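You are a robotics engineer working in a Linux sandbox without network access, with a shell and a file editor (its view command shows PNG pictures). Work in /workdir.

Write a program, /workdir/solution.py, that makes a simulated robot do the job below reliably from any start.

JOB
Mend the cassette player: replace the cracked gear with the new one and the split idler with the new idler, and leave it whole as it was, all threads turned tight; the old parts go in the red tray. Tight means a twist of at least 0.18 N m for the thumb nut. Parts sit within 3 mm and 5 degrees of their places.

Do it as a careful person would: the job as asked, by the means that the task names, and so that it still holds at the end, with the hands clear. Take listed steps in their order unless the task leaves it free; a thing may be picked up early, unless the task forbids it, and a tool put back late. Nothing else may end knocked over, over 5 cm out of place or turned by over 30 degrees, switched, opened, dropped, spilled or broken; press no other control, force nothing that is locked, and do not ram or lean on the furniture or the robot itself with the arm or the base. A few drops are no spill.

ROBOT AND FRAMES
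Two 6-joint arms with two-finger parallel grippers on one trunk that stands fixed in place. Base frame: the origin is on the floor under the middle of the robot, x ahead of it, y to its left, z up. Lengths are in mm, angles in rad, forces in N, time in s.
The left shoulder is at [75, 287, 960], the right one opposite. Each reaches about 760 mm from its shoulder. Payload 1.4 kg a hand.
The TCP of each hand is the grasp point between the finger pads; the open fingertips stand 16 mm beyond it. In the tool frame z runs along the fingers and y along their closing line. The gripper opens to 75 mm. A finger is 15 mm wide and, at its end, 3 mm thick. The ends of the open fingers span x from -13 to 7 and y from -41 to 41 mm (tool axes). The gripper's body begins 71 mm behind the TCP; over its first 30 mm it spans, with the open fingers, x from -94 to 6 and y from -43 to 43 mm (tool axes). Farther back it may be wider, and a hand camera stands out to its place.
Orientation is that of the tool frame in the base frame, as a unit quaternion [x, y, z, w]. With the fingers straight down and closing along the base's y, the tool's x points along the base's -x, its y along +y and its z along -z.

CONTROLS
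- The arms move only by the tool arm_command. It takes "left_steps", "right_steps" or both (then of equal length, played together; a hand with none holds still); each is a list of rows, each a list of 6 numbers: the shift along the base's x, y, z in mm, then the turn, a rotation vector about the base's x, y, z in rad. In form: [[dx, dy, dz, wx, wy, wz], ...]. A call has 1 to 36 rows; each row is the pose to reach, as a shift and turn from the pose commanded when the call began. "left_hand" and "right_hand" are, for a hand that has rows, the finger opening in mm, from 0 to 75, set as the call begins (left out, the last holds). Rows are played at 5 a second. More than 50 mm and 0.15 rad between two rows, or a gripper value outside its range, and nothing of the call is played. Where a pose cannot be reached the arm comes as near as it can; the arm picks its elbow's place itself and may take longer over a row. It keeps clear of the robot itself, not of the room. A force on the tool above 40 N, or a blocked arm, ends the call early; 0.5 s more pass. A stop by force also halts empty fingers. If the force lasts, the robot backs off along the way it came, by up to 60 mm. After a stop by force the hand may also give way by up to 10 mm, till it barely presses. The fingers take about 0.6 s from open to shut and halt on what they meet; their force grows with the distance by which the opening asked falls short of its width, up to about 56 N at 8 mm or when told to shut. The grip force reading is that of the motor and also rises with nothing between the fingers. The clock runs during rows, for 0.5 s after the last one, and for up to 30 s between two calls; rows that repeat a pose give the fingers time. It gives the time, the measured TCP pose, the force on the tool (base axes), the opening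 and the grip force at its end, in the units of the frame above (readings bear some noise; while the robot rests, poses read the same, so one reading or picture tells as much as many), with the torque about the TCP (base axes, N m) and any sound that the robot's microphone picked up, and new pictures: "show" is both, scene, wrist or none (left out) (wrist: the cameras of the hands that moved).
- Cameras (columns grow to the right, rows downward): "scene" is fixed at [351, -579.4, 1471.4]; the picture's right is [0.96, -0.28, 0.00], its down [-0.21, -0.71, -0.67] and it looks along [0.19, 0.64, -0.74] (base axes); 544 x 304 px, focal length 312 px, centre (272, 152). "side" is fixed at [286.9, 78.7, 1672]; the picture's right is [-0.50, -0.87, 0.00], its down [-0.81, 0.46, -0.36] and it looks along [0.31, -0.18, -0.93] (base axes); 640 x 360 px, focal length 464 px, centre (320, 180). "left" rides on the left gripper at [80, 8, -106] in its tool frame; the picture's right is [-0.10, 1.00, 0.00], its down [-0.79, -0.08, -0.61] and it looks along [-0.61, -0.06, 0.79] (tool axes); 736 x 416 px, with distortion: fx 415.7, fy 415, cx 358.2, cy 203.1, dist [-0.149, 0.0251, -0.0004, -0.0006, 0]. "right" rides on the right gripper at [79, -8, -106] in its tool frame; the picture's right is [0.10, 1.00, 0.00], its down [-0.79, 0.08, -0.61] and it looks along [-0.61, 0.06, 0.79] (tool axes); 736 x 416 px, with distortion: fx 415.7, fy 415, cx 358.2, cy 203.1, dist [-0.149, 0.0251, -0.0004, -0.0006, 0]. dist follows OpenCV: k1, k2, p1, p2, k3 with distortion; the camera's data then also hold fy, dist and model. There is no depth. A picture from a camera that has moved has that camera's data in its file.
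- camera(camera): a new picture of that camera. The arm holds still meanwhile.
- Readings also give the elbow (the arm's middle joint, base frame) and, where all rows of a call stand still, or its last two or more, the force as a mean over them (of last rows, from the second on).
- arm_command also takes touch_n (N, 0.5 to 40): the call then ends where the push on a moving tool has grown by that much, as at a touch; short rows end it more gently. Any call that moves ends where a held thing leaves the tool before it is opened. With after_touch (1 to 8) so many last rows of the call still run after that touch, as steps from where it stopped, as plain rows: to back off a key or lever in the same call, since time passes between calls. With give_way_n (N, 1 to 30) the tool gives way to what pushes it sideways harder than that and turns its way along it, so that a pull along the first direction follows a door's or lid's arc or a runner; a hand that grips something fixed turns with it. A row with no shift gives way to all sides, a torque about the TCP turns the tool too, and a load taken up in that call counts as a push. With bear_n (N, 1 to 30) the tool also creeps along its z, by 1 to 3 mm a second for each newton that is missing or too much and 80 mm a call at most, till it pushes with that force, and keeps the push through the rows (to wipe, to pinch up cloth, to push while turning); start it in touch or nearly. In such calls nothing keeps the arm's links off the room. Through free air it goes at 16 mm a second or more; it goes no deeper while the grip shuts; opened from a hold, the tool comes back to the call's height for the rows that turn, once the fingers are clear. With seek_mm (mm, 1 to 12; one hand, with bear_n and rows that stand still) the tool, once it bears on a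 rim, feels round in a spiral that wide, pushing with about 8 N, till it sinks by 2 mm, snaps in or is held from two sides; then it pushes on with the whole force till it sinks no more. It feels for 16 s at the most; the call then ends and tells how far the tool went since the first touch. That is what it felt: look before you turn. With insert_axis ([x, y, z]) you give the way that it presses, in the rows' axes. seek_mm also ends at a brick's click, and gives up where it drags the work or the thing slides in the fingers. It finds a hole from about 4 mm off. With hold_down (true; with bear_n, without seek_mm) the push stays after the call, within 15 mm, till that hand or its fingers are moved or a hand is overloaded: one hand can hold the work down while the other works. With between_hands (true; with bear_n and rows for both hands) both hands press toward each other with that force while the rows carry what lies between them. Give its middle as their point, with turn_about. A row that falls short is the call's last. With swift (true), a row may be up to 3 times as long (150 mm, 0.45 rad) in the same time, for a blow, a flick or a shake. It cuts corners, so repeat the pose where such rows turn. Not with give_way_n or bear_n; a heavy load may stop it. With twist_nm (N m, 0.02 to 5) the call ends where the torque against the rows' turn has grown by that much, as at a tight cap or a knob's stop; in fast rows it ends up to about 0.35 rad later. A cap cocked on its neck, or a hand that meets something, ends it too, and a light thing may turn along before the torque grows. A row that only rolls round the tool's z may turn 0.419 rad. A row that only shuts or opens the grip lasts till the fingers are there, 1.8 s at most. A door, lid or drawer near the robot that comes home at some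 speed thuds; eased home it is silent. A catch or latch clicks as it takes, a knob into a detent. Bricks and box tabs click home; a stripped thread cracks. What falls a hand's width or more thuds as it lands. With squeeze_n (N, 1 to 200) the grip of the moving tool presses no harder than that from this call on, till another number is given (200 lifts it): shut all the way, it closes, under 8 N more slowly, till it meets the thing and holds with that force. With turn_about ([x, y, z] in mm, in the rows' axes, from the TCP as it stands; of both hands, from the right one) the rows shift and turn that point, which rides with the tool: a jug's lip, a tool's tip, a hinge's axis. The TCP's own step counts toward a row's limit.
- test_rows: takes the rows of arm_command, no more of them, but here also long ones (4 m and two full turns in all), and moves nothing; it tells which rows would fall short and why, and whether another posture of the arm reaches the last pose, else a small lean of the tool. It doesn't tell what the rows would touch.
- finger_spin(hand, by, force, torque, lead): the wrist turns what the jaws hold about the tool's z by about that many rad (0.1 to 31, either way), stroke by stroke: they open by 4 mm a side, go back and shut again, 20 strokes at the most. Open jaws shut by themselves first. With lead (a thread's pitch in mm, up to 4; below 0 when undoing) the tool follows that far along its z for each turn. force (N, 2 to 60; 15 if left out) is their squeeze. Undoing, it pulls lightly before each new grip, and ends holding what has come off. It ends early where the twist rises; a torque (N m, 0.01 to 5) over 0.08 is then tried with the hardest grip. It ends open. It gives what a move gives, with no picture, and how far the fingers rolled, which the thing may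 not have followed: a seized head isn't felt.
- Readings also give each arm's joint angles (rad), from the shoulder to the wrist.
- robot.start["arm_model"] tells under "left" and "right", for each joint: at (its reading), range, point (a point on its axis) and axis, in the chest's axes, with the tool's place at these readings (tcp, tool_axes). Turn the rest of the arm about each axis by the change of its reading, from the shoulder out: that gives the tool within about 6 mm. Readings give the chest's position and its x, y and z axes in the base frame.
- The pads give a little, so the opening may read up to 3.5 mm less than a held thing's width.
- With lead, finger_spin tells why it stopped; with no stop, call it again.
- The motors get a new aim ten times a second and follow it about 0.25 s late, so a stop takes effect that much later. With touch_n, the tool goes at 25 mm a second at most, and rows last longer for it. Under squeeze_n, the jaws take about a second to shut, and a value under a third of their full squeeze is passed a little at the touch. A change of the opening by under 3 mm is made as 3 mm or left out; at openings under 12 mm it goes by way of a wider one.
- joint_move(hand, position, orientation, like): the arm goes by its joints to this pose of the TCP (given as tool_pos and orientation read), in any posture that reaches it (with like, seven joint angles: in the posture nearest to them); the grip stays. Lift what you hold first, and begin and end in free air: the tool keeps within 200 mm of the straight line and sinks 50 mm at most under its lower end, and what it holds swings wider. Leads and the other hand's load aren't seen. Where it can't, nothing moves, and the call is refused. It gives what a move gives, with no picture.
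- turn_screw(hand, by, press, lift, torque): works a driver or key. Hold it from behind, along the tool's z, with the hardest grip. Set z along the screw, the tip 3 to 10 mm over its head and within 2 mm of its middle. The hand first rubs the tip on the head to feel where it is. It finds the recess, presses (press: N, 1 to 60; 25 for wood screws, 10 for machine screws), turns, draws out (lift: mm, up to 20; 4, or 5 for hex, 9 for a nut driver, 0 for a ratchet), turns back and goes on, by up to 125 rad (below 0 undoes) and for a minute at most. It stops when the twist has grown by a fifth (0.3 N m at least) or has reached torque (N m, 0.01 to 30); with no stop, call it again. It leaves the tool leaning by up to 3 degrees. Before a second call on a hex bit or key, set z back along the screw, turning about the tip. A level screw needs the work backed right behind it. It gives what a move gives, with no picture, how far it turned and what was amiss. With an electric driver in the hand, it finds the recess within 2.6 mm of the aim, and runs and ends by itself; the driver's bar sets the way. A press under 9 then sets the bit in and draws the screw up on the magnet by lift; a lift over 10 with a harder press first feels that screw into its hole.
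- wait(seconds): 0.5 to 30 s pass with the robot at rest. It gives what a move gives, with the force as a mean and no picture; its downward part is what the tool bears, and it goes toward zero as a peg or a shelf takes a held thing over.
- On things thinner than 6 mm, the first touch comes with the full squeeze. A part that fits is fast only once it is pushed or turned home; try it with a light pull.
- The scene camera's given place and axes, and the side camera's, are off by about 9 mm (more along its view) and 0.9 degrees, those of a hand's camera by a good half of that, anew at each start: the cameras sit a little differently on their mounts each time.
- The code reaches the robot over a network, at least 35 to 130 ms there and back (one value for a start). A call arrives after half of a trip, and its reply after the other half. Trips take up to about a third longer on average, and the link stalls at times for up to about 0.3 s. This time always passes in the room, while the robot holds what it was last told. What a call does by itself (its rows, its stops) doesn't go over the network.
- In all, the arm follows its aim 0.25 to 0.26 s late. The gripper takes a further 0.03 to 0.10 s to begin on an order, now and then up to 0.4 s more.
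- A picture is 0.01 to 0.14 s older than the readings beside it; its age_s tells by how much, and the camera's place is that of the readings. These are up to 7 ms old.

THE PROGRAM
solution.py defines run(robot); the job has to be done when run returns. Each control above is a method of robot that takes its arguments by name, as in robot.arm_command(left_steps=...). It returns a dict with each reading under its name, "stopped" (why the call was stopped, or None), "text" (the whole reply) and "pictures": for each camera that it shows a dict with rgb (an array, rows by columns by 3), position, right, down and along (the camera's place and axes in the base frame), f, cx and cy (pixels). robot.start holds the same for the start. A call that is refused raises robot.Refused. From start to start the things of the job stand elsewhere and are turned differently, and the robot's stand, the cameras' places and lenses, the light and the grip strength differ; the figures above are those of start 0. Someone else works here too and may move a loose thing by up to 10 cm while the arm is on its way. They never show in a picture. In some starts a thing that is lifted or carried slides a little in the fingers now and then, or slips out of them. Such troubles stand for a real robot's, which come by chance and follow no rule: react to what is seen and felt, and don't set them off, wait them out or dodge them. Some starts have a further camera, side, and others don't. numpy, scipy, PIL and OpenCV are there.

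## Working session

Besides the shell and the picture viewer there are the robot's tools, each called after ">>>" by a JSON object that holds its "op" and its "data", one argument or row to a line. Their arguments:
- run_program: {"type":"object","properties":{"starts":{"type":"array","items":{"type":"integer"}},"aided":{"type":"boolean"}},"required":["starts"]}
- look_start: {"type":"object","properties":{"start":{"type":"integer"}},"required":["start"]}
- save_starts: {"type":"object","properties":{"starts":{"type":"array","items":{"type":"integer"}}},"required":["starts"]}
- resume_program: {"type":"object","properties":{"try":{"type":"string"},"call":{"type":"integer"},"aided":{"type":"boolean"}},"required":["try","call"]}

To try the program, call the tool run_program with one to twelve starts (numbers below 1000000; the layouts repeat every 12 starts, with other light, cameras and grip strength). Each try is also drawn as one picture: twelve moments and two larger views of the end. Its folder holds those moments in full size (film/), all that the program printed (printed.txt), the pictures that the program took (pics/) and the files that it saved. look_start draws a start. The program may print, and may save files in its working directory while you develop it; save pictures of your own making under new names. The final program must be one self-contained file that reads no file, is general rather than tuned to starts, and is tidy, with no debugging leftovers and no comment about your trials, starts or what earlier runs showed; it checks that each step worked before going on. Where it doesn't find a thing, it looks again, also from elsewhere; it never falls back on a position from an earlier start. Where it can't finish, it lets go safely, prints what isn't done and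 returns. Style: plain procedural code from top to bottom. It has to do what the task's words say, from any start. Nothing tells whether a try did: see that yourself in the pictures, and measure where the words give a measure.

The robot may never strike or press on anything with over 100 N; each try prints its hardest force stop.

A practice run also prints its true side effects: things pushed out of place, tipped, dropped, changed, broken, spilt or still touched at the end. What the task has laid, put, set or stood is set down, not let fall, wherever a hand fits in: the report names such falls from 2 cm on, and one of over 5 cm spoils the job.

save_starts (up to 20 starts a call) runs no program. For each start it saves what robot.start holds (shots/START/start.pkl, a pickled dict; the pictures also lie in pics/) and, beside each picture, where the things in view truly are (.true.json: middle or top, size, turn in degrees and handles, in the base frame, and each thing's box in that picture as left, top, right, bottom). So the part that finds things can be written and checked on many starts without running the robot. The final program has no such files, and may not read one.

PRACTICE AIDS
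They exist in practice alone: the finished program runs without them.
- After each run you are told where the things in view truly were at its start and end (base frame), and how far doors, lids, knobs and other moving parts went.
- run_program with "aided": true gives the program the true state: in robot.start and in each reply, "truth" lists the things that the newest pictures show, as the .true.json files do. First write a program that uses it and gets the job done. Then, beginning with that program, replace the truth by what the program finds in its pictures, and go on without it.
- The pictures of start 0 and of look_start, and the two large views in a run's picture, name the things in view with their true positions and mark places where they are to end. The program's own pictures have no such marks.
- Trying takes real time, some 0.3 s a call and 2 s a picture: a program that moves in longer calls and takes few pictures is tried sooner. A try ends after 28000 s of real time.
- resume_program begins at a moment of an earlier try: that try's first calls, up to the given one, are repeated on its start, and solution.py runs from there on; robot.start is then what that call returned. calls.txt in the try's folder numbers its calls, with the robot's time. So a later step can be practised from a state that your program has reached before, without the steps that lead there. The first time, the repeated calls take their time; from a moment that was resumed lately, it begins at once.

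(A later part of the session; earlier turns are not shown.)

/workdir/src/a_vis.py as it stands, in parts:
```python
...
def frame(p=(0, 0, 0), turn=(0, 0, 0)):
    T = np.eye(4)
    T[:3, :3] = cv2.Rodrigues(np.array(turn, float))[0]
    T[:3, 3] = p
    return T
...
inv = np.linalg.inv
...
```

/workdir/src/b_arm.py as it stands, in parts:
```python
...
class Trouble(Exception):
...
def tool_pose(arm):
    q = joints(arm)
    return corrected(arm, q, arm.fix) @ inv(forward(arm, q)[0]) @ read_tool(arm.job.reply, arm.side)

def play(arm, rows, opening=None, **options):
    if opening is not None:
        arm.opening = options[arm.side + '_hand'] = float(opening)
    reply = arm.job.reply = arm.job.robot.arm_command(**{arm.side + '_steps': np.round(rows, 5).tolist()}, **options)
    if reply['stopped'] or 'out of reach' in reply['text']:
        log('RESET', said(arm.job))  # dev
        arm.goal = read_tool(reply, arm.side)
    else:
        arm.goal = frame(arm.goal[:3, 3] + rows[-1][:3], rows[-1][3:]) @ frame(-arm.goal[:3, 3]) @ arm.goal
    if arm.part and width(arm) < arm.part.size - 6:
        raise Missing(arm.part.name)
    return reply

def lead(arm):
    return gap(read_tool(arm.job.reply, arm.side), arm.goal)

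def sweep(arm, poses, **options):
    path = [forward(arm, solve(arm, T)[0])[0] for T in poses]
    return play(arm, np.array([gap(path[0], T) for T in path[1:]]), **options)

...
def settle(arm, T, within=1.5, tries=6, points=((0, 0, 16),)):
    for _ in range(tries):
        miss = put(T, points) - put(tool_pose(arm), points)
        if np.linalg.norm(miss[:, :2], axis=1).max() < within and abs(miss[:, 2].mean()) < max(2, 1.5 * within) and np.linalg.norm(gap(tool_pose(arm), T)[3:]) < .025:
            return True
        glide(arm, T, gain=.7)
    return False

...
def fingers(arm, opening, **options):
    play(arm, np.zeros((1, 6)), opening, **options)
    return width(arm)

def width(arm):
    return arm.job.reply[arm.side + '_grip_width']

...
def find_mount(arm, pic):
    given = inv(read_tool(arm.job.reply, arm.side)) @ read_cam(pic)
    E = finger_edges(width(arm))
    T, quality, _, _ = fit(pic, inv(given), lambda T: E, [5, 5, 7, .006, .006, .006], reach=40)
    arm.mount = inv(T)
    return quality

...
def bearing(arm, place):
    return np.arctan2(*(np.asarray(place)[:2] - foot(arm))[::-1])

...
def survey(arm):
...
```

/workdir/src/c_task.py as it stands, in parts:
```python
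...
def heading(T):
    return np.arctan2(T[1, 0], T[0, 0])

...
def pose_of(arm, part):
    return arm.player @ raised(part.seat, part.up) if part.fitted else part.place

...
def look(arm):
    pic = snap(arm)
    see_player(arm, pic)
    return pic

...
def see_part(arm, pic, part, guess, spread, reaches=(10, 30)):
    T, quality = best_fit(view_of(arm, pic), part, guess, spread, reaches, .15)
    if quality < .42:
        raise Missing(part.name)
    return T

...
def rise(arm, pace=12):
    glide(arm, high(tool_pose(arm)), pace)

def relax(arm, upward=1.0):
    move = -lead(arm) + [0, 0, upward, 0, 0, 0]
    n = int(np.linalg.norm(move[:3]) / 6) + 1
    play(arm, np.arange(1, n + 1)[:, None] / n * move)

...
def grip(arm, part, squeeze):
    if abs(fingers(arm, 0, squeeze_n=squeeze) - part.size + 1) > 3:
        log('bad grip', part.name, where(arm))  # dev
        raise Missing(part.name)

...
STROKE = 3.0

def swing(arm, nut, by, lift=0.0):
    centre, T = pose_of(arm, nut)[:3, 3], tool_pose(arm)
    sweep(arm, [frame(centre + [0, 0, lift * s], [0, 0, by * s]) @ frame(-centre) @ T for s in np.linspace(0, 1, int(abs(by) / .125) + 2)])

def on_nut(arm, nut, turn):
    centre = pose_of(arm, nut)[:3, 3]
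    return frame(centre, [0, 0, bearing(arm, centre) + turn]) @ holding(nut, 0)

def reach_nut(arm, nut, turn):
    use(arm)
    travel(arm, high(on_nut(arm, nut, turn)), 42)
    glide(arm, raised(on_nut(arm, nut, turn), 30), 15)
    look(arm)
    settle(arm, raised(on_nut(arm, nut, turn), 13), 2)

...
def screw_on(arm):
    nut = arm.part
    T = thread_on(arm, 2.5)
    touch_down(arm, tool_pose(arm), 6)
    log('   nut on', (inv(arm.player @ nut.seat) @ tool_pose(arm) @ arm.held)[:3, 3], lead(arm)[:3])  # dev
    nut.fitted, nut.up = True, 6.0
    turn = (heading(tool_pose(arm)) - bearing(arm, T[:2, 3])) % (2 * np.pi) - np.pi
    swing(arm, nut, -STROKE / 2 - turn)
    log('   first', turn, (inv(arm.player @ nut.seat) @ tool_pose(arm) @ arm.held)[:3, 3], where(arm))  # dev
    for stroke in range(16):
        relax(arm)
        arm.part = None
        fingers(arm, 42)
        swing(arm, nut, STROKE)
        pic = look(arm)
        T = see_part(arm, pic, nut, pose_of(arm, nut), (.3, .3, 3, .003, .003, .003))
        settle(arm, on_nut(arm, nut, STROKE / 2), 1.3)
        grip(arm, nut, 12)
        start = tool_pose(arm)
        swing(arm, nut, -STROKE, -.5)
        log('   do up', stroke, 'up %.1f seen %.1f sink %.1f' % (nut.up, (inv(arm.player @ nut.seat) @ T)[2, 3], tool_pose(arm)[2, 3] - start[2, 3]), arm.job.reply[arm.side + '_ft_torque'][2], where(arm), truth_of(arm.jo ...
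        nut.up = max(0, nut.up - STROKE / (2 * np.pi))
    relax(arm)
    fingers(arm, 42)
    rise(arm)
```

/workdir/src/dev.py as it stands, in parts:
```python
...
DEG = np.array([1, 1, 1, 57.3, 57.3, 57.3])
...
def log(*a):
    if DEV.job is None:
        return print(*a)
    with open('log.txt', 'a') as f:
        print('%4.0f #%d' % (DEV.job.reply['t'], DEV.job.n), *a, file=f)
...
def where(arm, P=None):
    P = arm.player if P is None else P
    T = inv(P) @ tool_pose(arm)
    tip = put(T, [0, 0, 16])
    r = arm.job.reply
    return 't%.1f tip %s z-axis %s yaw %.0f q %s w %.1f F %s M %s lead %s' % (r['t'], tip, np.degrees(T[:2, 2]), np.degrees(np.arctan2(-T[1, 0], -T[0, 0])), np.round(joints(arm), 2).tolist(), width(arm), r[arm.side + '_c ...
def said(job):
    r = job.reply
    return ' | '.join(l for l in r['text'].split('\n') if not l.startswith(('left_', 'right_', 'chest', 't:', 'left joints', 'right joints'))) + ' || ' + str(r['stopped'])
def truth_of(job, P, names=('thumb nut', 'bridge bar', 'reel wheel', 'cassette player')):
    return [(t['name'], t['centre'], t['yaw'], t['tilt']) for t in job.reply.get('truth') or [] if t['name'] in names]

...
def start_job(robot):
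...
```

```bash
cd /workdir && grep -l finger_spin runs/*/calls.txt; grep -h finger_spin runs/*/calls.txt | cut -c1-250 | head -20; grep "do up 1[2-4]" runs/021_start10/log.txt | cut -c1-700; grep -A3 -B3 "left the tool" runs/021_start10/calls.txt | cut -c1-300 | head -40; tail -3 runs/021_start10/calls.txt | cut -c1-300
```

```text
runs/008_start10/calls.txt
runs/009_start10/calls.txt
27 66.0 s finger_spin
27 107.2 s finger_spin
29 181.4 s finger_spin
31 247.9 s finger_spin
33 250.9 s finger_spin
35 253.9 s finger_spin
37 257.0 s finger_spin
1275 #155    do up 12 up 0.3 seen 0.1 sink -0.2 0.2 t1274.8 tip [63.6  0.7 65.6] z-axis [0.3 0.8] yaw 24 q [0.13, 0.68, 1.54, 0.9, 1.51, 1.42] w 24.6 F [0.6, -1.4, 0.0] M [-0.07, -0.02, 0.2] lead [-0.3 -0.5 -0.2  0.7  0.4 -0.9] [('thumb nut', [394.0, -323.0, 747.0], -145.0, 0), ('thumb nut', [464.0, -196.0, 808.0], -141.0, 0)]
1291 #157    do up 13 up 0.0 seen -0.1 sink 0.9 0.18 t1291.4 tip [63.1  0.8 68. ] z-axis [0.2 0.4] yaw 24 q [0.13, 0.68, 1.53, 0.92, 1.51, 1.42] w 24.8 F [10.8, 1.2, 0.2] M [-0.01, 0.13, 0.18] lead [ 0.2 -1.8  0.5  0.2  0.4 -1. ] [('thumb nut', [394.0, -323.0, 747.0], -145.0, 0), ('thumb nut', [464.0, -196.0, 808.0], -142.0, 0)]
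1308 #159    do up 14 up 0.0 seen -0.2 sink 1.2 -0.01 t1307.8 tip [59.2 24.6 70.3] z-axis [-0.9  5.3] yaw 99 q [0.21, 0.83, 1.25, 0.97, 1.52, 0.2] w 0.0 F [-0.5, 0.5, -0.2] M [0.01, -0.12, -0.01] lead [0. 0. 0. 0. 0. 0.] [('thumb nut', [394.0, -323.0, 747.0], -145.0, 0), ('thumb nut', [463.0, -196.0, 808.0], -142.0, 0)]
912 1436.8 s arm_command
913 1437.8 s arm_command
914 1438.8 s arm_command
```

```bash
cd /workdir && ls runs; cat runs/021_start10/printed.txt | head; ls runs/021_start10 | grep -v "^d[0-9]"; cat b.sh
```

```text
002_start0
003_start10
004_start10
006_start10
007_start10
008_start10
009_start10
010_start10
011_start10
012_start10
013_start10
014_start1
014_start3
014_start4
014_start6
015_start1
015_start6
016_start0
016_start1
016_start10
016_start11
016_start2
016_start3
016_start4
016_start5
016_start6
016_start7
016_start8
016_start9
017_start10
018_start10
018_start11
019_start10
020_start10
021_start10
Traceback (most recent call last):
  File "solution.py", line 1174, in run
    persist(job, step, part)
    ~~~~~~~^^^^^^^^^^^^^^^^^
  File "solution.py", line 1069, in persist
    raise Trouble('the %s kept getting away' % part.name)
calls.txt
ck10.pkl
ck11.pkl
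film
film.png
kept.pkl
log.txt
pics
printed.txt
solution.py
state.pkl
#!/bin/bash
/workdir/build.sh a_vis.py b_arm.py c_task.py d_map.py e_find.py dev.py f_job.py
```

```bash
cd /workdir && grep "do up" runs/021_start10/log.txt | sed 's/t1[0-9]*\.[0-9] tip.*lead//' | cut -c1-220; grep -h "undo" runs/02[01]_start10/log.txt runs/019_start10/log.txt| cut -c1-230 | head -18
```

```text
1057 #131    do up 0 up 6.0 seen 5.6 sink 0.6 0.07  [-0.9  1.4  0.8  0.5  0.2 -0.7] [('thumb nut', [394.0, -323.0, 747.0], -145.0, 0), ('thumb nut', [463.0, -196.0, 814.0], -14.0, 0)]
1075 #133    do up 1 up 5.5 seen 5.1 sink 0.0 0.1  [ 0.4 -0.1 -1.6  0.2  0.  -0.3] [('thumb nut', [394.0, -323.0, 747.0], -145.0, 0), ('thumb nut', [464.0, -196.0, 813.0], 175.0, 0)]
1092 #135    do up 2 up 5.0 seen 4.7 sink -0.1 0.07  [ 0.9  0.7  0.8  0.1 -0.2 -0.4] [('thumb nut', [394.0, -323.0, 747.0], -145.0, 0), ('thumb nut', [464.0, -196.0, 813.0], 7.0, 0)]
1111 #137    do up 3 up 4.6 seen 4.2 sink -0.5 0.08  [-0.2  0.5 -1.3  0.3  0.2 -0.6] [('thumb nut', [394.0, -323.0, 747.0], -145.0, 0), ('thumb nut', [464.0, -196.0, 812.0], -164.0, 0)]
1129 #139    do up 4 up 4.1 seen 3.8 sink 0.3 0.1  [ 0.2 -0.9  0.9  0.3  0.3 -0.4] [('thumb nut', [394.0, -323.0, 747.0], -145.0, 0), ('thumb nut', [464.0, -196.0, 812.0], 28.0, 0)]
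1146 #141    do up 5 up 3.6 seen 3.2 sink 0.4 0.07  [ 0.5 -0.9  1.8  0.2 -0.1 -0.6] [('thumb nut', [394.0, -323.0, 747.0], -145.0, 0), ('thumb nut', [464.0, -196.0, 811.0], -142.0, 0)]
1166 #143    do up 6 up 3.1 seen 2.8 sink -0.1 0.14  [-0.7  1.  -0.   0.4  0.1 -0.3] [('thumb nut', [394.0, -323.0, 747.0], -145.0, 0), ('thumb nut', [464.0, -196.0, 811.0], 49.0, 0)]
1184 #145    do up 7 up 2.7 seen 2.4 sink -0.2 0.1  [-0.1  0.7  1.6  0.3 -0.1 -0.4] [('thumb nut', [394.0, -323.0, 747.0], -145.0, 0), ('thumb nut', [464.0, -196.0, 810.0], -123.0, 0)]
1204 #147    do up 8 up 2.2 seen 1.9 sink -0.4 0.07  [ 0.1  1.3 -1.2  0.4  0.  -0.7] [('thumb nut', [394.0, -323.0, 747.0], -145.0, 0), ('thumb nut', [463.0, -196.0, 810.0], 70.0, 0)]
1220 #149    do up 9 up 1.7 seen 1.4 sink 0.1 0.06  [-0.2 -0.8 -0.4  0.3 -0.3 -0.9] [('thumb nut', [394.0, -323.0, 747.0], -145.0, 0), ('thumb nut', [463.0, -196.0, 810.0], -101.0, 0)]
1238 #151    do up 10 up 1.2 seen 0.9 sink 0.3 0.09  [ 0.5 -0.6 -0.9  0.  -0.1 -0.7] [('thumb nut', [394.0, -323.0, 747.0], -145.0, 0), ('thumb nut', [464.0, -196.0, 809.0], 91.0, 0)]
1256 #153    do up 11 up 0.7 seen 0.5 sink 0.3 0.12  [ 0.6 -0.8  0.   0.6  0.1 -0.5] [('thumb nut', [394.0, -323.0, 747.0], -145.0, 0), ('thumb nut', [464.0, -196.0, 809.0], -80.0, 0)]
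1275 #155    do up 12 up 0.3 seen 0.1 sink -0.2 0.2  [-0.3 -0.5 -0.2  0.7  0.4 -0.9] [('thumb nut', [394.0, -323.0, 747.0], -145.0, 0), ('thumb nut', [464.0, -196.0, 808.0], -141.0, 0)]
1291 #157    do up 13 up 0.0 seen -0.1 sink 0.9 0.18  [ 0.2 -1.8  0.5  0.2  0.4 -1. ] [('thumb nut', [394.0, -323.0, 747.0], -145.0, 0), ('thumb nut', [464.0, -196.0, 808.0], -142.0, 0)]
1308 #159    do up 14 up 0.0 seen -0.2 sink 1.2 -0.01  [0. 0. 0. 0. 0. 0.] [('thumb nut', [394.0, -323.0, 747.0], -145.0, 0), ('thumb nut', [463.0, -196.0, 808.0], -142.0, 0)]
  94 #16    undo 0 rise 0.9 t94.4 tip [67.6 -1.6 67.6] z-axis [ 0.2 -0.3] yaw -166 q [0.33, 0.69, 1.53, 0.92, 1.51, -1.36] w 24.3 F [-7.3, -2.8, -0.9] M [0.1, -0.13, -0.03] lead [ 1.9  1.   5.1  0.2 -0.5  0.3]
 112 #17    undo 1 rise 1.4 t111.5 tip [64.7 -1.2 70. ] z-axis [-0.6 -0.9] yaw -166 q [0.32, 0.69, 1.51, 0.95, 1.49, -1.36] w 24.1 F [7.2, 2.6, -1.8] M [-0.01, 0.15, -0.06] lead [ 1.2 -2.7  7.8 -0.8 -0.5  0.2]
 128 #18    undo 2 rise 0.9 t128.2 tip [65.1 -1.8 70.7] z-axis [-0.5 -1.9] yaw -166 q [0.32, 0.7, 1.48, 0.97, 1.48, -1.36] w 24.2 F [-4.6, -0.6, -0.9] M [0.01, -0.27, -0.1] lead [ 3.2 -1.6  8.3 -0.4 -1.3  0.2]
 146 #19    undo 3 rise 0.9 t146.5 tip [62.6 -2.4 69.2] z-axis [-0.3 -0.8] yaw -166 q [0.33, 0.69, 1.51, 0.94, 1.5, -1.35] w 24.2 F [-3.0, -2.2, -2.3] M [0.12, -0.13, 0.05] lead [ 1.5 -1.7  6.3 -0.5 -0.9  0.2]
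 165 #20    undo 4 rise 0.9 t165.0 tip [64.  -2.4 70.2] z-axis [-0.1 -1.2] yaw -166 q [0.33, 0.7, 1.5, 0.96, 1.5, -1.35] w 24.1 F [-2.8, 0.3, -2.3] M [-0.03, -0.23, -0.11] lead [ 2.1 -0.2  6.7 -0.4 -1.   0.2]
 181 #21    undo 5 rise 1.2 t180.6 tip [64.8 -2.  69.6] z-axis [-0.6 -2.4] yaw -166 q [0.32, 0.71, 1.47, 0.99, 1.48, -1.36] w 24.5 F [10.9, 2.1, -2.8] M [0.0, 0.07, -0.03] lead [ 2.6 -2.5  9.2 -0.6 -1.2  0.5]
 200 #22    undo 6 rise 0.7 t199.7 tip [63.5 -2.2 70.7] z-axis [-0.4 -0.4] yaw -166 q [0.33, 0.68, 1.52, 0.94, 1.5, -1.35] w 24.1 F [3.7, 1.3, -0.2] M [0.02, -0.16, -0.04] lead [ 0.6 -2.2  7.4 -0.8 -0.7  0.3]
 216 #23    undo 7 rise 1.1 t216.2 tip [64.7 -2.7 70.5] z-axis [-0.4 -2.2] yaw -166 q [0.32, 0.7, 1.48, 0.98, 1.48, -1.35] w 24.3 F [-0.2, 0.5, -1.5] M [0.05, -0.19, -0.08] lead [ 3.5 -1.7 10.6 -0.4 -1.7  0.4]
 234 #24    undo 8 rise 1.5 t234.4 tip [65.4 -1.1 71.7] z-axis [ 0.1 -0.8] yaw -166 q [0.32, 0.69, 1.5, 0.96, 1.5, -1.35] w 24.1 F [8.3, 3.3, -1.8] M [-0.05, -0.16, -0.05] lead [ 1.8 -0.6  6.  -0.1 -1.   0.6]
 251 #25    undo 9 rise 1.0 t250.6 tip [63.9 -1.9 73.5] z-axis [-0.2 -1.9] yaw -166 q [0.32, 0.7, 1.47, 0.99, 1.49, -1.35] w 24.1 F [3.6, 1.0, 0.1] M [0.12, -0.2, -0.1] lead [ 2.1 -1.4  8.2 -0.4 -1.3  0.2]
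 268 #26    undo 10 rise 1.1 t268.0 tip [62.1 -1.8 73.8] z-axis [-0.5 -0.4] yaw -166 q [0.33, 0.68, 1.51, 0.95, 1.5, -1.35] w 24.3 F [11.5, 4.6, -1.6] M [-0.14, 0.19, -0.08] lead [ 1.2 -1.7  5.7 -0.3 -0.5  0.1]
 284 #27    undo 11 rise 1.0 t284.2 tip [62.7 -1.5 74.1] z-axis [-0.7 -1.6] yaw -166 q [0.32, 0.7, 1.48, 0.98, 1.49, -1.35] w 24.1 F [3.6, 2.1, 0.0] M [-0.07, -0.1, -0.04] lead [ 2.  -2.7  8.3 -0.5 -1.1  0.5]
 305 #28    undo 12 rise 7.6 t304.6 tip [64.2 -2.2 79.7] z-axis [-0.1 -0.4] yaw -165 q [0.33, 0.67, 1.5, 0.97, 1.5, -1.36] w 24.2 F [0.2, 0.2, -1.5] M [0.02, 0.01, -0.02] lead [ 2.5 -0.8  5.4 -0.3 -0.7 -0. ]
 339 #31    undo 0 rise 0.7 t339.2 tip [-61.8  -0.   67.1] z-axis [ 0.6 -0.2] yaw -151 q [0.58, 0.92, 1.11, 1.11, 1.51, -1.37] w 24.3 F [-5.0, -4.0, -1.1] M [0.07, 0.02, -0.05] lead [ 0.2  1.9  5.1  0.4 -0.6  0.3]
 356 #32    undo 1 rise 0.9 t356.1 tip [-64.2  -2.3  70.3] z-axis [ 0.6 -2. ] yaw -150 q [0.58, 0.95, 1.04, 1.18, 1.49, -1.37] w 24.3 F [-11.6, -6.9, -3.3] M [0.01, -0.24, -0.07] lead [ 3.6 -0.1  8.3  0.3 -1.4  0.3]
 374 #33    undo 2 rise 0.7 t373.5 tip [-65.5  -2.1  68.1] z-axis [-0.1 -1. ] yaw -150 q [0.58, 0.92, 1.09, 1.13, 1.49, -1.37] w 24.0 F [-6.2, -4.6, -0.3] M [0.17, -0.18, -0.11] lead [ 3.1 -1.9  7.  -0.1 -1.1  0.1]
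 390 #34    undo 3 rise 1.4 t390.0 tip [-65.9  -1.7  70.5] z-axis [-0.2 -1.9] yaw -151 q [0.57, 0.94, 1.04, 1.17, 1.48, -1.36] w 24.3 F [7.5, 5.7, -0.6] M [0.03, 0.04, -0.01] lead [ 2.4 -1.5  8.3 -0.3 -1.1  0.5]
 407 #35    undo 4 rise 0.8 t406.6 tip [-66.3  -3.4  72.7] z-axis [-0.2 -2.3] yaw -151 q [0.58, 0.94, 1.04, 1.18, 1.48, -1.37] w 24.2 F [-9.3, -5.9, -0.2] M [-0.03, -0.17, -0.1] lead [ 3.1 -1.2  7.2 -0.1 -1.2  0.1]
```

```bash
cd /workdir && python3 - <<'EOF'
import re
s = open('src/c_task.py').read()
s = s.replace("""def swing(arm, nut, by, lift=0.0):
    centre, T = pose_of(arm, nut)[:3, 3], tool_pose(arm)
    sweep(arm, [frame(centre + [0, 0, lift * s], [0, 0, by * s]) @ frame(-centre) @ T for s in np.linspace(0, 1, int(abs(by) / .125) + 2)])
""", """def swing(arm, nut, by, lift=0.0, pace=.125, **options):
    centre, T = pose_of(arm, nut)[:3, 3], tool_pose(arm)
    return sweep(arm, [frame(centre + [0, 0, lift * s], [0, 0, by * s]) @ frame(-centre) @ T for s in np.linspace(0, 1, int(abs(by) / pace) + 2)], **options)
""")
i = s.index("    for stroke in range(16):")
s = s[:i] + """    for stroke in range(18):
        relax(arm)
        arm.part = None
        fingers(arm, 42)
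        turn = (heading(tool_pose(arm)) - bearing(arm, T[:2, 3])) % (2 * np.pi) - np.pi
        swing(arm, nut, STROKE / 2 - turn)
        pic = look(arm)
        T = see_part(arm, pic, nut, pose_of(arm, nut), (.3, .3, 3, .003, .003, .003))
        settle(arm, on_nut(arm, nut, STROKE / 2), 1.3)
        grip(arm, nut, 25)
        start = tool_pose(arm)
        r = swing(arm, nut, -STROKE, -.5, twist_nm=.1)
        log('   do up', stroke, 'up %.1f seen %.1f sink %.1f' % (nut.up, (inv(arm.player @ nut.seat) @ T)[2, 3], tool_pose(arm)[2, 3] - start[2, 3]), arm.job.reply[arm.side + '_ft_torque'][2], where(arm), truth_of(arm.job, None, ('thumb nut', 'cassette player')))  # dev
        if r['stopped'] and nut.up < 1.5:
            break
        nut.up = max(0, nut.up - STROKE / (2 * np.pi))
    relax(arm)
    fingers(arm, 42)
    turn = (heading(tool_pose(arm)) - bearing(arm, T[:2, 3])) % (2 * np.pi) - np.pi
    swing(arm, nut, .7 - turn)
    nut.up = 0
    look(arm)
    settle(arm, on_nut(arm, nut, .7), 1.0)
    grip(arm, nut, 200)
    for k in range(40):
        swing(arm, nut, -.015)
        log('   creep', k, where(arm), truth_of(arm.job, None, ('thumb nut', 'cassette player')))  # dev
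        if arm.job.reply[arm.side + '_ft_torque'][2] > .5:
            break
    relax(arm)
    fingers(arm, 42)
    rise(arm)
    look(arm)
    log(truth_of(arm.job, None))
    raise Trouble('end of experiment')
"""
open('src/c_task.py', 'w').write(s)
EOF
./b.sh && echo runs/021_start10/ck11.pkl | sed 's#^#/workdir/#' > resume.txt; cat resume.txt
```

```text
/workdir/runs/021_start10/ck11.pkl
```

>>> {"op": "resume_program", "data": {
  "try": "021_start10",
  "call": 641,
  "aided": true
}}

```text
start 10: the program crashed; ended at 1232 s after 120 calls; force stops 0; side effects: none; picture: runs/022_start10/film.png
truly, at the start (base frame, mm): cassette player middle [461.0, -96.0, 776.0], turned -94.0 degrees; gear middle [457.0, 150.0, 748.0], turned -88.0 degrees; idler middle [558.0, 154.0, 748.0], turned -137.0 degrees; reel wheel middle [468.0, -131.0, 782.0], turned -94.0 degrees; bridge bar middle [468.0, -131.0, 797.0], turned -94.0 degrees; thumb nut middle [472.0, -66.0, 808.0], turned -94.0 degrees; thumb nut middle [463.0, -196.0, 808.0], turned -94.0 degrees; cracked gear middle [447.0, -106.0, 777.0], turned -94.0 degrees; split idler middle [487.0, -153.0, 777.0], turned -94.0 degrees; deck scrap top [526.0, -333.0, 744.0], turned -93.0 degrees; blue tray middle [521.0, 173.0, 746.0], turned -88.0 degrees; red tray middle [526.0, -333.0, 752.0], turned -93.0 degrees
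truly, at the end (base frame, mm): cassette player middle [503.0, -116.0, 776.0], turned -73.0 degrees; gear middle [493.0, -130.0, 777.0], turned -65.0 degrees; idler middle [547.0, -160.0, 777.0], turned 132.0 degrees; reel wheel middle [521.0, -146.0, 782.0], turned -91.0 degrees; bridge bar middle [421.0, -523.0, 744.0], turned 163.0 degrees; thumb nut middle [394.0, -323.0, 747.0], turned -145.0 degrees; thumb nut middle [540.0, -209.0, 811.0], turned -84.0 degrees; cracked gear middle [508.0, -329.0, 748.0], turned 176.0 degrees; split idler middle [557.0, -356.0, 748.0], turned 163.0 degrees; deck scrap top [526.0, -333.0, 744.0], turned -93.0 degrees; red tray middle [526.0, -333.0, 752.0], turned -93.0 degrees; blue tray middle [522.0, 173.0, 746.0], turned -88.0 degrees; leaflet middle [889.0, -71.0, 873.0], turned -73.0 degrees; yellow tub middle [660.0, -592.0, 762.0], turned -90.0 degrees; orange t-shirt middle [641.0, 433.0, 781.0], its own corners (two of the hem, then the upper outer ends) [[640.0, 422.0, 783.0], [648.0, 426.0, 745.0], [660.0, 493.0, 745.0], [698.0, 390.0, 745.0]], the middle of its top edge [702.0, 438.0, 746.0], 17% lying open; teal tray middle [650.0, 440.0, 746.0], turned -90.0 degrees
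Traceback (most recent call last):
  File "solution.py", line 1193, in run
    persist(job, step, part)
    ~~~~~~~^^^^^^^^^^^^^^^^^
  File "solution.py", line 1085, in persist
    return step(job, part)
  File "solution.py", line 1122, in mount
    screw_on(arm)
    ~~~~~~~~^^^^^
  File "solution.py", line 772, in screw_on
    swing(arm, nut, STROKE / 2 - turn)
    ~~~~~^^^^^^^^^^^^^^^^^^^^^^^^^^^^^
  File "solution.py", line 725, in swing
    return sweep(arm, [frame(centre + [0, 0, lift * s], [0, 0, by * s]) @ frame(-centre) @ T for s in np.linspace(0, 1, int(abs(by) / pace) + 2)], **options)
  File "solution.py", line 281, in sweep
    return play(arm, np.array([gap(path[0], T) for T in path[1:]]), **options)
  File "solution.py", line 266, in play
    reply = arm.job.reply = arm.job.robot.arm_command(**{arm.side + '_steps': np.round(rows, 5).tolist()}, **options)
                            ~~~~~~~~~~~~~~~~~~~~~~~~~^^^^^^^^^^^^^^^^^^^^^^^^^^^^^^^^^^^^^^^^^^^^^^^^^^^^^^^^^^^^^^^^
  File "solution.py", line 958, in arm_command
    return self.robot.arm_command(**k)
           ~~~~~~~~~~~~~~~~~~~~~~^^^^^
Refused: row 9 steps farther than a row can; nothing moved
```

```bash
cd /workdir && cut -c1-330 runs/022_start10/log.txt | head -70; sed -n '568,576p;638,646p' runs/022_start10/calls.txt; echo; sed -n '568,576p;638,646p' runs/021_start10/calls.txt
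```

```text
1005 #122 === step 11 call 641
1005 #122 take thumb nut right pitch 0.0 cost 0.0 d 331 yaw -0.0
1011 #123    see thumb nut ['0.82', '0.67', '0.82', '0.67'] [ 0.6 -0.3  0.1  0.  -0.  -0. ]
1013 #124    see thumb nut ['0.82', '0.66', '0.82', '0.64'] [-0.4 -0.   0.5  0.   0.  -0. ]
1020 #124    floor True -0.2 0.0 [-18.8  10.7 -31.5]
1026 #125    see thumb nut ['0.85', '0.65', '0.85', '0.65'] [ 1.5 -1.5  0.   0.  -0.  -0. ]
1026 #125    held [-0.1  0.2 24.6] t1026.5 tip [137.4 -59.3   8. ] z-axis [0.3 1.3] yaw 101 q [0.08, 0.68, 1.82, 0.63, 1.51, 0.03] w 24.3 F [1.4, 0.3, -0.5] M [0.02, 0.0, 0.02] lead [-19.1   9.8 -25.2   0.1   2.6  -5.3]
1033 #126    look 0.61 [ 0.2  1.7  0.6 -0.1 -0.7  0.1]
1033 #127    see thumb nut ['0.82', '0.86', '0.82', '0.86'] [ 0.  -0.1  0.   0.  -0.1 -0. ]
1035 #128    look 0.60 [ 1.1 -0.4 -0.2 -0.  -0.3 -0.2]
1035 #129    see thumb nut ['0.80', '0.85', '0.80', '0.85'] [-0.   0.  -0.   0.1  0.1 -0. ]
1041 #129    hover 0 [0.2 0.2 3.5] [0. 0.] [-18.   10.3 -24.7]
1043 #129    down  False [ 0.6  0.8 -2.6] [-19.2  10.8 -26.6]
1045 #129    nut on [0.3 0.6 5.3] [-18.9  10.1 -32.6]
1047 #129    first -0.1491181673075248 [0.9 1.3 5.1] t1047.4 tip [65.8  1.1 74.7] z-axis [0.4 0. ] yaw 24 q [0.12, 0.68, 1.52, 0.94, 1.51, 1.42] w 24.3 F [1.2, 0.3, 3.0] M [-0.08, -0.07, 0.06] lead [-20.2  10.8 -32.5   2.1   1.1  -6. ]
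1057 #130    look 0.73 [ 5.  -3.8 -0.1 -0.   0.2  2.6]
1057 #131    see thumb nut ['0.76', '0.65', '0.76', '0.65'] [ 0.  -0.   0.5  0.  -0.  -0. ]
1071 #131    do up 0 up 6.0 seen 6.5 sink 0.7 0.08 t1071.2 tip [63.2  1.2 72.2] z-axis [0.5 0.3] yaw 20 q [0.12, 0.7, 1.48, 0.95, 1.51, 1.44] w 24.2 F [5.8, 0.0, 1.7] M [-0.02, 0.09, 0.08] lead [-19.3  11.1 -24.6   3.    1.   -5.7] [('cassette player', [466.0, -99.0, 776.0], -91.0, 0), ('thumb nut', [394.0, -323.0, 747.0], -145.
1080 #132    look 0.73 [ 7.3 -3.8 -0.1 -0.1  0.   3.1]
1080 #133    see thumb nut ['0.75', '0.66', '0.75', '0.66'] [-0.  -0.   0.6  0.   0.  -0. ]
1094 #133    do up 1 up 5.5 seen 6.1 sink 0.2 0.08 t1094.3 tip [64.4  1.6 73.1] z-axis [-0.2  0.7] yaw 16 q [0.1, 0.74, 1.42, 0.96, 1.5, 1.44] w 24.2 F [7.7, 1.8, 2.4] M [-0.13, 0.17, 0.08] lead [-19.6  10.6 -26.8   2.5   1.2  -5.6] [('cassette player', [472.0, -102.0, 776.0], -88.0, 0), ('thumb nut', [394.0, -323.0, 747.0], -14
1103 #134    look 0.71 [ 7.1 -2.7  0.2  0.1  0.   2.7]
1103 #135    see thumb nut ['0.75', '0.65', '0.75', '0.65'] [-0.  -0.   0.5  0.   0.  -0. ]
1116 #135    do up 2 up 5.0 seen 5.5 sink 0.3 0.06 t1116.0 tip [64.4  1.2 73.7] z-axis [-0.2  0.2] yaw 13 q [0.09, 0.78, 1.34, 1.0, 1.5, 1.43] w 24.3 F [2.1, 0.3, -0.8] M [0.1, -0.13, 0.06] lead [-18.7   9.5 -26.4   2.4   0.8  -6. ] [('cassette player', [477.0, -105.0, 776.0], -86.0, 0), ('thumb nut', [394.0, -323.0, 747.0], -14
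1125 #136    look 0.66 [ 5.9 -1.7  0.5  0.  -0.1  2.4]
1125 #137    see thumb nut ['0.77', '0.69', '0.77', '0.69'] [-0.  -0.   0.5  0.   0.  -0. ]
1138 #137    do up 3 up 4.6 seen 5.1 sink 0.2 0.09 t1138.3 tip [66.4  2.4 73.5] z-axis [0.4 0.1] yaw 10 q [0.08, 0.82, 1.28, 1.04, 1.51, 1.44] w 24.2 F [10.2, 0.7, 1.7] M [0.01, 0.18, 0.09] lead [-19.9  10.4 -27.6   2.7   1.   -5.4] [('cassette player', [482.0, -108.0, 776.0], -83.0, 0), ('thumb nut', [394.0, -323.0, 747.0], -14
1148 #138    look 0.66 [ 5.4 -2.2 -0.2 -0.   0.   1.9]
1148 #139    see thumb nut ['0.75', '0.68', '0.76', '0.68'] [-0.1 -0.   0.4  0.   0.  -0. ]
1160 #139    do up 4 up 4.1 seen 4.5 sink -0.2 0.06 t1160.2 tip [64.1  1.8 73.1] z-axis [0.4 0.1] yaw 8 q [0.08, 0.84, 1.23, 1.06, 1.51, 1.44] w 24.2 F [3.8, -1.1, 1.3] M [0.07, -0.14, 0.06] lead [-20.2  10.5 -26.2   2.8   0.8  -5.7] [('cassette player', [486.0, -109.0, 776.0], -81.0, 0), ('thumb nut', [394.0, -323.0, 747.0], -1
1169 #140    look 0.63 [ 5.5 -0.6  0.1  0.1 -0.1  2.1]
1169 #141    see thumb nut ['0.74', '0.69', '0.74', '0.69'] [-0.   0.   0.4  0.   0.   0. ]
1183 #141    do up 5 up 3.6 seen 4.0 sink 0.3 0.09 t1183.3 tip [65.5  1.6 71. ] z-axis [0.4 0.5] yaw 5 q [0.08, 0.87, 1.19, 1.06, 1.51, 1.44] w 24.3 F [9.4, 0.5, 0.7] M [-0.07, 0.17, 0.09] lead [-19.4  11.2 -26.8   2.8   1.1  -5.6] [('cassette player', [490.0, -111.0, 776.0], -79.0, 0), ('thumb nut', [394.0, -323.0, 747.0], -145
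1192 #142    look 0.63 [ 4.4 -1.3  0.  -0.   0.1  1.6]
1192 #143    see thumb nut ['0.76', '0.68', '0.76', '0.68'] [-0.  -0.   0.5  0.   0.  -0. ]
1206 #143    do up 6 up 3.1 seen 3.6 sink -0.2 0.02 t1205.9 tip [65.   1.  70.7] z-axis [0.2 0.4] yaw 4 q [0.08, 0.9, 1.13, 1.09, 1.5, 1.43] w 24.2 F [1.2, -0.3, -0.5] M [0.05, -0.1, 0.02] lead [-20.5  10.5 -25.5   2.8   0.9  -5.9] [('cassette player', [493.0, -113.0, 776.0], -78.0, 0), ('thumb nut', [394.0, -323.0, 747.0], -145
1215 #144    look 0.61 [ 4.2 -0.8  0.1 -0.1 -0.1  1.8]
1215 #145    see thumb nut ['0.76', '0.68', '0.76', '0.68'] [-0.   0.   0.4  0.   0.   0. ]
1229 #145    do up 7 up 2.7 seen 3.0 sink -0.2 0.07 t1229.1 tip [64.4  1.2 68.3] z-axis [ 0.  -0.3] yaw 2 q [0.08, 0.94, 1.06, 1.13, 1.5, 1.44] w 24.2 F [-7.4, -0.4, -0.6] M [-0.04, 0.0, 0.07] lead [-18.7  11.4 -24.5   2.8   0.6  -5.9] [('cassette player', [497.0, -114.0, 776.0], -76.0, 0), ('thumb nut', [394.0, -323.0, 747.0], 
568 916.8 s arm_command
569 917.8 s arm_command
570 919.3 s arm_command
571 920.3 s arm_command
572 921.5 s arm_command
573 924.4 s arm_command
574 926.0 s arm_command
575 926.9 s arm_command
576 928.0 s arm_command
638 1001.4 s arm_command
639 1003.0 s arm_command
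640 1004.0 s arm_command
641 1005.3 s arm_command
642 1008.2 s arm_command
643 1009.8 s arm_command
644 1010.7 s arm_command
645 1011.8 s arm_command
646 1012.8 s arm_command

568 916.8 s arm_command
569 917.8 s arm_command
570 919.3 s arm_command
571 920.3 s arm_command
572 921.5 s arm_command
573 924.4 s arm_command
574 926.0 s arm_command
575 926.9 s arm_command
576 928.0 s arm_command
638 999.6 s arm_command
639 1001.2 s arm_command
640 1002.1 s arm_command
641 1003.4 s arm_command
642 1006.2 s arm_command
643 1007.8 s arm_command
644 1008.8 s arm_command
645 1009.8 s arm_command
646 1010.8 s arm_command
```

```bash
cd /workdir && python3 - <<'EOF'
s = open('src/b_arm.py').read()
s = s.replace("""    if reply['stopped'] or 'out of reach' in reply['text']:
        log('RESET', said(arm.job))  # dev
""", """    if said(arm.job) != ' || None': log('SAID', said(arm.job))  # dev
    if reply['stopped'] or 'out of reach' in reply['text']:
""")
open('src/b_arm.py', 'w').write(s)
EOF
cat > src/x2.py <<'EOF'

def run(robot):
    job = start_job(robot)
    arm = job.right
    find_mount(arm, job.robot.start['pictures'][arm.side])
    survey(arm)
    nut = job.nuts[0]
    def tell(*a):
        log(*a, 'Mz', arm.job.reply[arm.side + '_ft_torque'][2], 'hd %.1f' % np.degrees(heading(inv(arm.player) @ tool_pose(arm))), 'w %.1f' % width(arm), arm.job.reply[arm.side + '_gripper_force'], lead(arm) * DEG, [(t['name'][:3], t['yaw']) for t in job.reply.get('truth') or [] if t['name'] in ('thumb nut', 'cassette player')])
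    reach_nut(arm, nut, -.5)
    look(arm)
    settle(arm, on_nut(arm, nut, -.5), 1.0)
    grip(arm, nut, 200)
    tell('gripped')
    for k in range(14):
        swing(arm, nut, .025)
        tell('undo', k)
    swing(arm, nut, 1.0)
    tell('undone')
    for tw in (.1, .2, .28):
        swing(arm, nut, -1.6 if tw < .15 else -.6, pace=.125 if tw < .15 else .03, twist_nm=tw)
        tell('twist', tw)
        swing(arm, nut, .3)
        tell('back')
    for k in range(30):
        swing(arm, nut, -.025)
        tell('creep', k)
        if arm.job.reply[arm.side + '_ft_torque'][2] > .6:
            break
    relax(arm)
    fingers(arm, 42)
    rise(arm)
    look(arm)
    tell('end')
EOF
./build.sh a_vis.py b_arm.py c_task.py d_map.py e_find.py dev.py f_job.py x2.py
```

```text
(no output)
```

>>> {"op": "run_program", "data": {
  "starts": [10],
  "aided": true
}}

```text
start 10: the program ran to its end; ended at 110 s after 85 calls; force stops 0; side effects: none; picture: runs/023_start10/film.png
truly, at the start (base frame, mm): cassette player middle [461.0, -96.0, 776.0], turned -94.0 degrees; gear middle [457.0, 150.0, 748.0], turned -88.0 degrees; idler middle [558.0, 154.0, 748.0], turned -137.0 degrees; reel wheel middle [468.0, -131.0, 782.0], turned -94.0 degrees; bridge bar middle [468.0, -131.0, 797.0], turned -94.0 degrees; thumb nut middle [472.0, -66.0, 808.0], turned -94.0 degrees; thumb nut middle [463.0, -196.0, 808.0], turned -94.0 degrees; cracked gear middle [447.0, -106.0, 777.0], turned -94.0 degrees; split idler middle [487.0, -153.0, 777.0], turned -94.0 degrees; deck scrap top [526.0, -333.0, 744.0], turned -93.0 degrees; blue tray middle [521.0, 173.0, 746.0], turned -88.0 degrees; red tray middle [526.0, -333.0, 752.0], turned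 -93.0 degrees
truly, at the end (base frame, mm): cassette player middle [461.0, -95.0, 776.0], turned -94.0 degrees; gear middle [457.0, 150.0, 748.0], turned -88.0 degrees; idler middle [558.0, 154.0, 748.0], turned -137.0 degrees; reel wheel middle [468.0, -131.0, 782.0], turned -94.0 degrees; bridge bar middle [468.0, -131.0, 797.0], turned -94.0 degrees; thumb nut middle [472.0, -66.0, 808.0], turned -94.0 degrees; thumb nut middle [463.0, -196.0, 808.0], turned -126.0 degrees; cracked gear middle [447.0, -106.0, 777.0], turned -94.0 degrees; split idler middle [487.0, -153.0, 777.0], turned -94.0 degrees; deck scrap top [526.0, -333.0, 744.0], turned -93.0 degrees; red tray middle [526.0, -333.0, 752.0], turned -93.0 degrees; blue tray middle [521.0, 173.0, 746.0], turned -88.0 degrees; orange t-shirt middle [641.0, 433.0, 781.0], its own corners (two of the hem, then the upper outer ends) [[640.0, 422.0, 783.0], [648.0, 426.0, 745.0], [660.0, 493.0, 745.0], [698.0, 390.0, 745.0]], the middle of its top edge [702.0, 438.0, 746.0], 17% lying open; teal tray middle [650.0, 440.0, 746.0], turned -90.0 degrees; leaflet middle [889.0, -71.0, 873.0], turned -73.0 degrees
```

```bash
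cd /workdir && cut -c1-260 runs/023_start10/log.txt | grep -v survey | head -90
```

```text
  24 #7 [1.5 0.9 1.6 1.2 1.1 2.  1.8]
  36 #7 fix [-1.5  1.1  0.4  0.3  3.1 -2.1] [ 6.7 29.5 -3.6] [-0.4 -1.3 -0.3] [-1.1  0.   0.3] [ 0.2 -0.4 -0.1]
  40 #8    look 0.82 [0.7 1.1 0.7 0.1 0.1 0.1]
  43 #9    look 0.79 [ 0.3 -0.1 -0.  -0.1 -0.1  0. ]
  48 #9 gripped Mz 0.03 hd -99.8 w 23.8 56.8 [-0.6  0.9 -2.4  0.2  0.  -0. ] [('cas', -94.0), ('thu', -94.0), ('thu', -94.0)]
  48 #9 undo 0 Mz -0.11 hd -99.1 w 23.8 57.2 [-0.3  0.1 -2.2  0.2 -0.2  0.7] [('cas', -94.0), ('thu', -94.0), ('thu', -93.0)]
  49 #9 undo 1 Mz -0.03 hd -97.7 w 23.8 56.9 [-0.5 -0.3 -2.6  0.2 -0.1  0.8] [('cas', -94.0), ('thu', -94.0), ('thu', -92.0)]
  50 #9 undo 2 Mz -0.09 hd -96.1 w 23.8 57.3 [-0.6  0.2 -2.3  0.2 -0.1  0.6] [('cas', -94.0), ('thu', -94.0), ('thu', -90.0)]
  51 #9 undo 3 Mz -0.08 hd -94.7 w 23.8 56.9 [-0.4 -0.1 -2.4  0.1 -0.1  0.6] [('cas', -94.0), ('thu', -94.0), ('thu', -89.0)]
  51 #9 undo 4 Mz -0.05 hd -93.4 w 23.8 56.6 [-0.6  0.2 -2.3  0.2 -0.2  0.8] [('cas', -94.0), ('thu', -94.0), ('thu', -88.0)]
  52 #9 undo 5 Mz -0.07 hd -92.1 w 23.8 56.9 [-0.7  0.3 -2.4  0.2 -0.2  0.8] [('cas', -94.0), ('thu', -94.0), ('thu', -86.0)]
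  53 #9 undo 6 Mz -0.03 hd -90.6 w 23.8 56.9 [-0.5 -0.2 -2.3  0.1 -0.2  0.8] [('cas', -94.0), ('thu', -94.0), ('thu', -85.0)]
  54 #9 undo 7 Mz -0.06 hd -89.2 w 23.8 57.2 [-0.6 -0.  -2.4  0.1 -0.   0.8] [('cas', -94.0), ('thu', -94.0), ('thu', -83.0)]
  54 #9 undo 8 Mz -0.02 hd -87.6 w 23.8 57.0 [-0.7  0.2 -2.4  0.1 -0.   0.7] [('cas', -94.0), ('thu', -94.0), ('thu', -82.0)]
  55 #9 undo 9 Mz -0.05 hd -86.1 w 23.8 56.6 [-0.3 -0.1 -2.4  0.1 -0.1  0.6] [('cas', -94.0), ('thu', -94.0), ('thu', -80.0)]
  56 #9 undo 10 Mz -0.07 hd -84.5 w 23.8 56.6 [-0.4 -0.1 -2.5  0.1  0.1  0.4] [('cas', -94.0), ('thu', -94.0), ('thu', -79.0)]
  57 #9 undo 11 Mz -0.01 hd -83.5 w 23.8 57.5 [-0.7 -0.2 -2.6 -0.   0.2  0.8] [('cas', -94.0), ('thu', -94.0), ('thu', -78.0)]
  58 #9 undo 12 Mz -0.02 hd -82.0 w 23.8 57.0 [-0.1 -0.1 -2.8 -0.   0.1  0.8] [('cas', -94.0), ('thu', -94.0), ('thu', -76.0)]
  58 #9 undo 13 Mz -0.03 hd -80.5 w 23.8 56.8 [-0.2 -0.2 -2.5 -0.   0.1  0.7] [('cas', -94.0), ('thu', -94.0), ('thu', -75.0)]
  61 #9 undone Mz -0.06 hd -22.9 w 23.8 56.7 [-0.5  0.3 -2.6  0.2 -0.1  0.4] [('cas', -94.0), ('thu', -94.0), ('thu', -17.0)]
  66 #9 SAID stopped in row 13 (right hand): the torque grew by the amount asked; the commanded pose is now the measured one || stopped in row 13 (right hand): the torque grew by the amount asked; the commanded pose is now the measured one
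  66 #9 twist 0.1 Mz -0.05 hd -110.8 w 23.8 57.2 [0. 0. 0. 0. 0. 0.] [('cas', -94.0), ('thu', -94.0), ('thu', -104.0)]
  68 #9 back Mz -0.07 hd -94.0 w 23.8 57.2 [ 0.7  0.3  0.3 -0.2 -0.4  0.4] [('cas', -94.0), ('thu', -94.0), ('thu', -87.0)]
  76 #9 SAID stopped in row 18 (right hand): the torque grew by the amount asked; the commanded pose is now the measured one || stopped in row 18 (right hand): the torque grew by the amount asked; the commanded pose is now the measured one
  76 #9 twist 0.2 Mz -0.03 hd -118.2 w 23.8 57.2 [0. 0. 0. 0. 0. 0.] [('cas', -94.0), ('thu', -94.0), ('thu', -111.0)]
  77 #9 back Mz -0.15 hd -102.0 w 23.8 56.9 [ 0.2  0.9  0.  -0.2  0.1  1. ] [('cas', -94.0), ('thu', -94.0), ('thu', -95.0)]
  85 #9 SAID stopped in row 16 (right hand): the torque grew by the amount asked; the commanded pose is now the measured one || stopped in row 16 (right hand): the torque grew by the amount asked; the commanded pose is now the measured one
  85 #9 twist 0.28 Mz 0.03 hd -123.2 w 23.8 57.3 [0. 0. 0. 0. 0. 0.] [('cas', -94.0), ('thu', -94.0), ('thu', -115.0)]
  86 #9 back Mz -0.08 hd -107.3 w 23.8 56.9 [ 0.9 -0.6 -0.  -0.4 -0.4  1.3] [('cas', -94.0), ('thu', -94.0), ('thu', -100.0)]
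  86 #9 creep 0 Mz -0.01 hd -107.4 w 23.8 56.9 [ 0.4  0.1 -0.7 -0.4 -0.2 -0. ] [('cas', -94.0), ('thu', -94.0), ('thu', -100.0)]
  87 #9 creep 1 Mz 0.11 hd -107.6 w 23.8 57.2 [ 0.2 -1.6 -0.3 -0.5 -0.2 -1.2] [('cas', -94.0), ('thu', -94.0), ('thu', -100.0)]
  88 #9 creep 2 Mz 0.21 hd -108.9 w 23.8 57.0 [-0.1  0.3 -0.5 -0.5  0.2 -1.4] [('cas', -94.0), ('thu', -94.0), ('thu', -101.0)]
  89 #9 creep 3 Mz 0.14 hd -110.2 w 23.8 57.4 [ 0.1 -0.2  0.1 -0.4  0.  -1.5] [('cas', -94.0), ('thu', -94.0), ('thu', -102.0)]
  90 #9 creep 4 Mz 0.14 hd -111.4 w 23.8 57.0 [ 0.  -0.1  0.1 -0.4  0.1 -1.7] [('cas', -94.0), ('thu', -94.0), ('thu', -103.0)]
  90 #9 creep 5 Mz 0.12 hd -113.2 w 23.8 56.8 [ 0.1 -0.1  0.1 -0.4  0.1 -1.4] [('cas', -94.0), ('thu', -94.0), ('thu', -105.0)]
  91 #9 creep 6 Mz 0.23 hd -114.5 w 23.8 56.7 [-0.2  0.2 -0.3 -0.4  0.4 -1.5] [('cas', -94.0), ('thu', -94.0), ('thu', -106.0)]
  92 #9 creep 7 Mz 0.18 hd -115.3 w 23.8 56.4 [ 0.1  0.3  0.  -0.2  0.3 -2.1] [('cas', -94.0), ('thu', -94.0), ('thu', -107.0)]
  93 #9 creep 8 Mz 0.19 hd -116.5 w 23.8 56.5 [ 0.1  0.3  0.1 -0.3  0.1 -2.3] [('cas', -94.0), ('thu', -94.0), ('thu', -108.0)]
  93 #9 creep 9 Mz 0.21 hd -118.1 w 23.8 57.1 [-0.1  0.3  0.  -0.2  0.  -2.2] [('cas', -94.0), ('thu', -94.0), ('thu', -110.0)]
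  94 #9 creep 10 Mz 0.24 hd -119.7 w 23.8 56.9 [ 0.4  0.3  0.3 -0.1  0.  -2.1] [('cas', -94.0), ('thu', -94.0), ('thu', -111.0)]
  95 #9 creep 11 Mz 0.26 hd -120.9 w 23.8 57.0 [-0.3  0.2  0.1 -0.1  0.2 -2.3] [('cas', -94.0), ('thu', -94.0), ('thu', -112.0)]
  96 #9 creep 12 Mz 0.27 hd -122.1 w 23.8 57.1 [-0.2  0.3  0.1 -0.1  0.  -2.5] [('cas', -94.0), ('thu', -94.0), ('thu', -113.0)]
  96 #9 creep 13 Mz 0.31 hd -123.4 w 23.8 57.1 [-0.5  0.1  0.2 -0.2  0.1 -2.6] [('cas', -94.0), ('thu', -94.0), ('thu', -115.0)]
  97 #9 creep 14 Mz 0.4 hd -124.9 w 23.8 56.9 [-0.7  0.1 -0.3 -0.   0.5 -2.5] [('cas', -94.0), ('thu', -94.0), ('thu', -116.0)]
  98 #9 creep 15 Mz 0.33 hd -126.2 w 23.8 57.1 [-0.4 -0.1 -0.2  0.   0.4 -2.7] [('cas', -94.0), ('thu', -94.0), ('thu', -117.0)]
  99 #9 creep 16 Mz 0.26 hd -127.5 w 23.8 57.2 [-0.5  0.2 -0.1  0.2  0.5 -2.8] [('cas', -94.0), ('thu', -94.0), ('thu', -118.0)]
 100 #9 creep 17 Mz 0.34 hd -128.6 w 23.8 56.8 [-0.5 -0.2  0.   0.1  0.4 -3.1] [('cas', -94.0), ('thu', -94.0), ('thu', -119.0)]
 100 #9 creep 18 Mz 0.47 hd -130.1 w 23.8 56.9 [-0.1 -0.   0.3  0.1  0.4 -3.1] [('cas', -94.0), ('thu', -94.0), ('thu', -121.0)]
 101 #9 creep 19 Mz 0.43 hd -131.5 w 23.8 56.7 [-0.3  0.   0.1 -0.   0.5 -3.1] [('cas', -94.0), ('thu', -94.0), ('thu', -122.0)]
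 102 #9 creep 20 Mz 0.36 hd -132.5 w 23.8 57.3 [-0.5 -0.1  0.   0.1  0.6 -3.5] [('cas', -94.0), ('thu', -94.0), ('thu', -122.0)]
 103 #9 creep 21 Mz 0.43 hd -133.8 w 23.8 57.1 [-0.5 -0.1  0.1  0.1  0.6 -3.7] [('cas', -94.0), ('thu', -94.0), ('thu', -123.0)]
 103 #9 creep 22 Mz 0.46 hd -135.2 w 23.9 57.3 [-0.5 -0.1  0.  -0.1  0.6 -3.7] [('cas', -94.0), ('thu', -94.0), ('thu', -124.0)]
 104 #9 creep 23 Mz 0.48 hd -136.6 w 23.9 56.9 [-0.9  0.1  0.1  0.1  0.8 -3.7] [('cas', -94.0), ('thu', -94.0), ('thu', -125.0)]
 105 #9 creep 24 Mz 0.51 hd -138.0 w 23.9 57.0 [-0.3 -0.9  0.8  0.3  0.9 -3.8] [('cas', -94.0), ('thu', -94.0), ('thu', -126.0)]
 106 #9 creep 25 Mz 0.61 hd -139.5 w 23.9 57.1 [-0.9 -0.3  0.4  0.1  1.  -3.8] [('cas', -94.0), ('thu', -94.0), ('thu', -126.0)]
 110 #10    look 0.82 [ 0.6 -1.1  0.2  0.1  0.  -0.2]
 110 #10 end Mz 0.0 hd -139.2 w 41.9 0.0 [ 1.   0.   5.1 -0.  -0.5 -0. ] [('cas', -94.0), ('thu', -94.0), ('thu', -126.0)]
```

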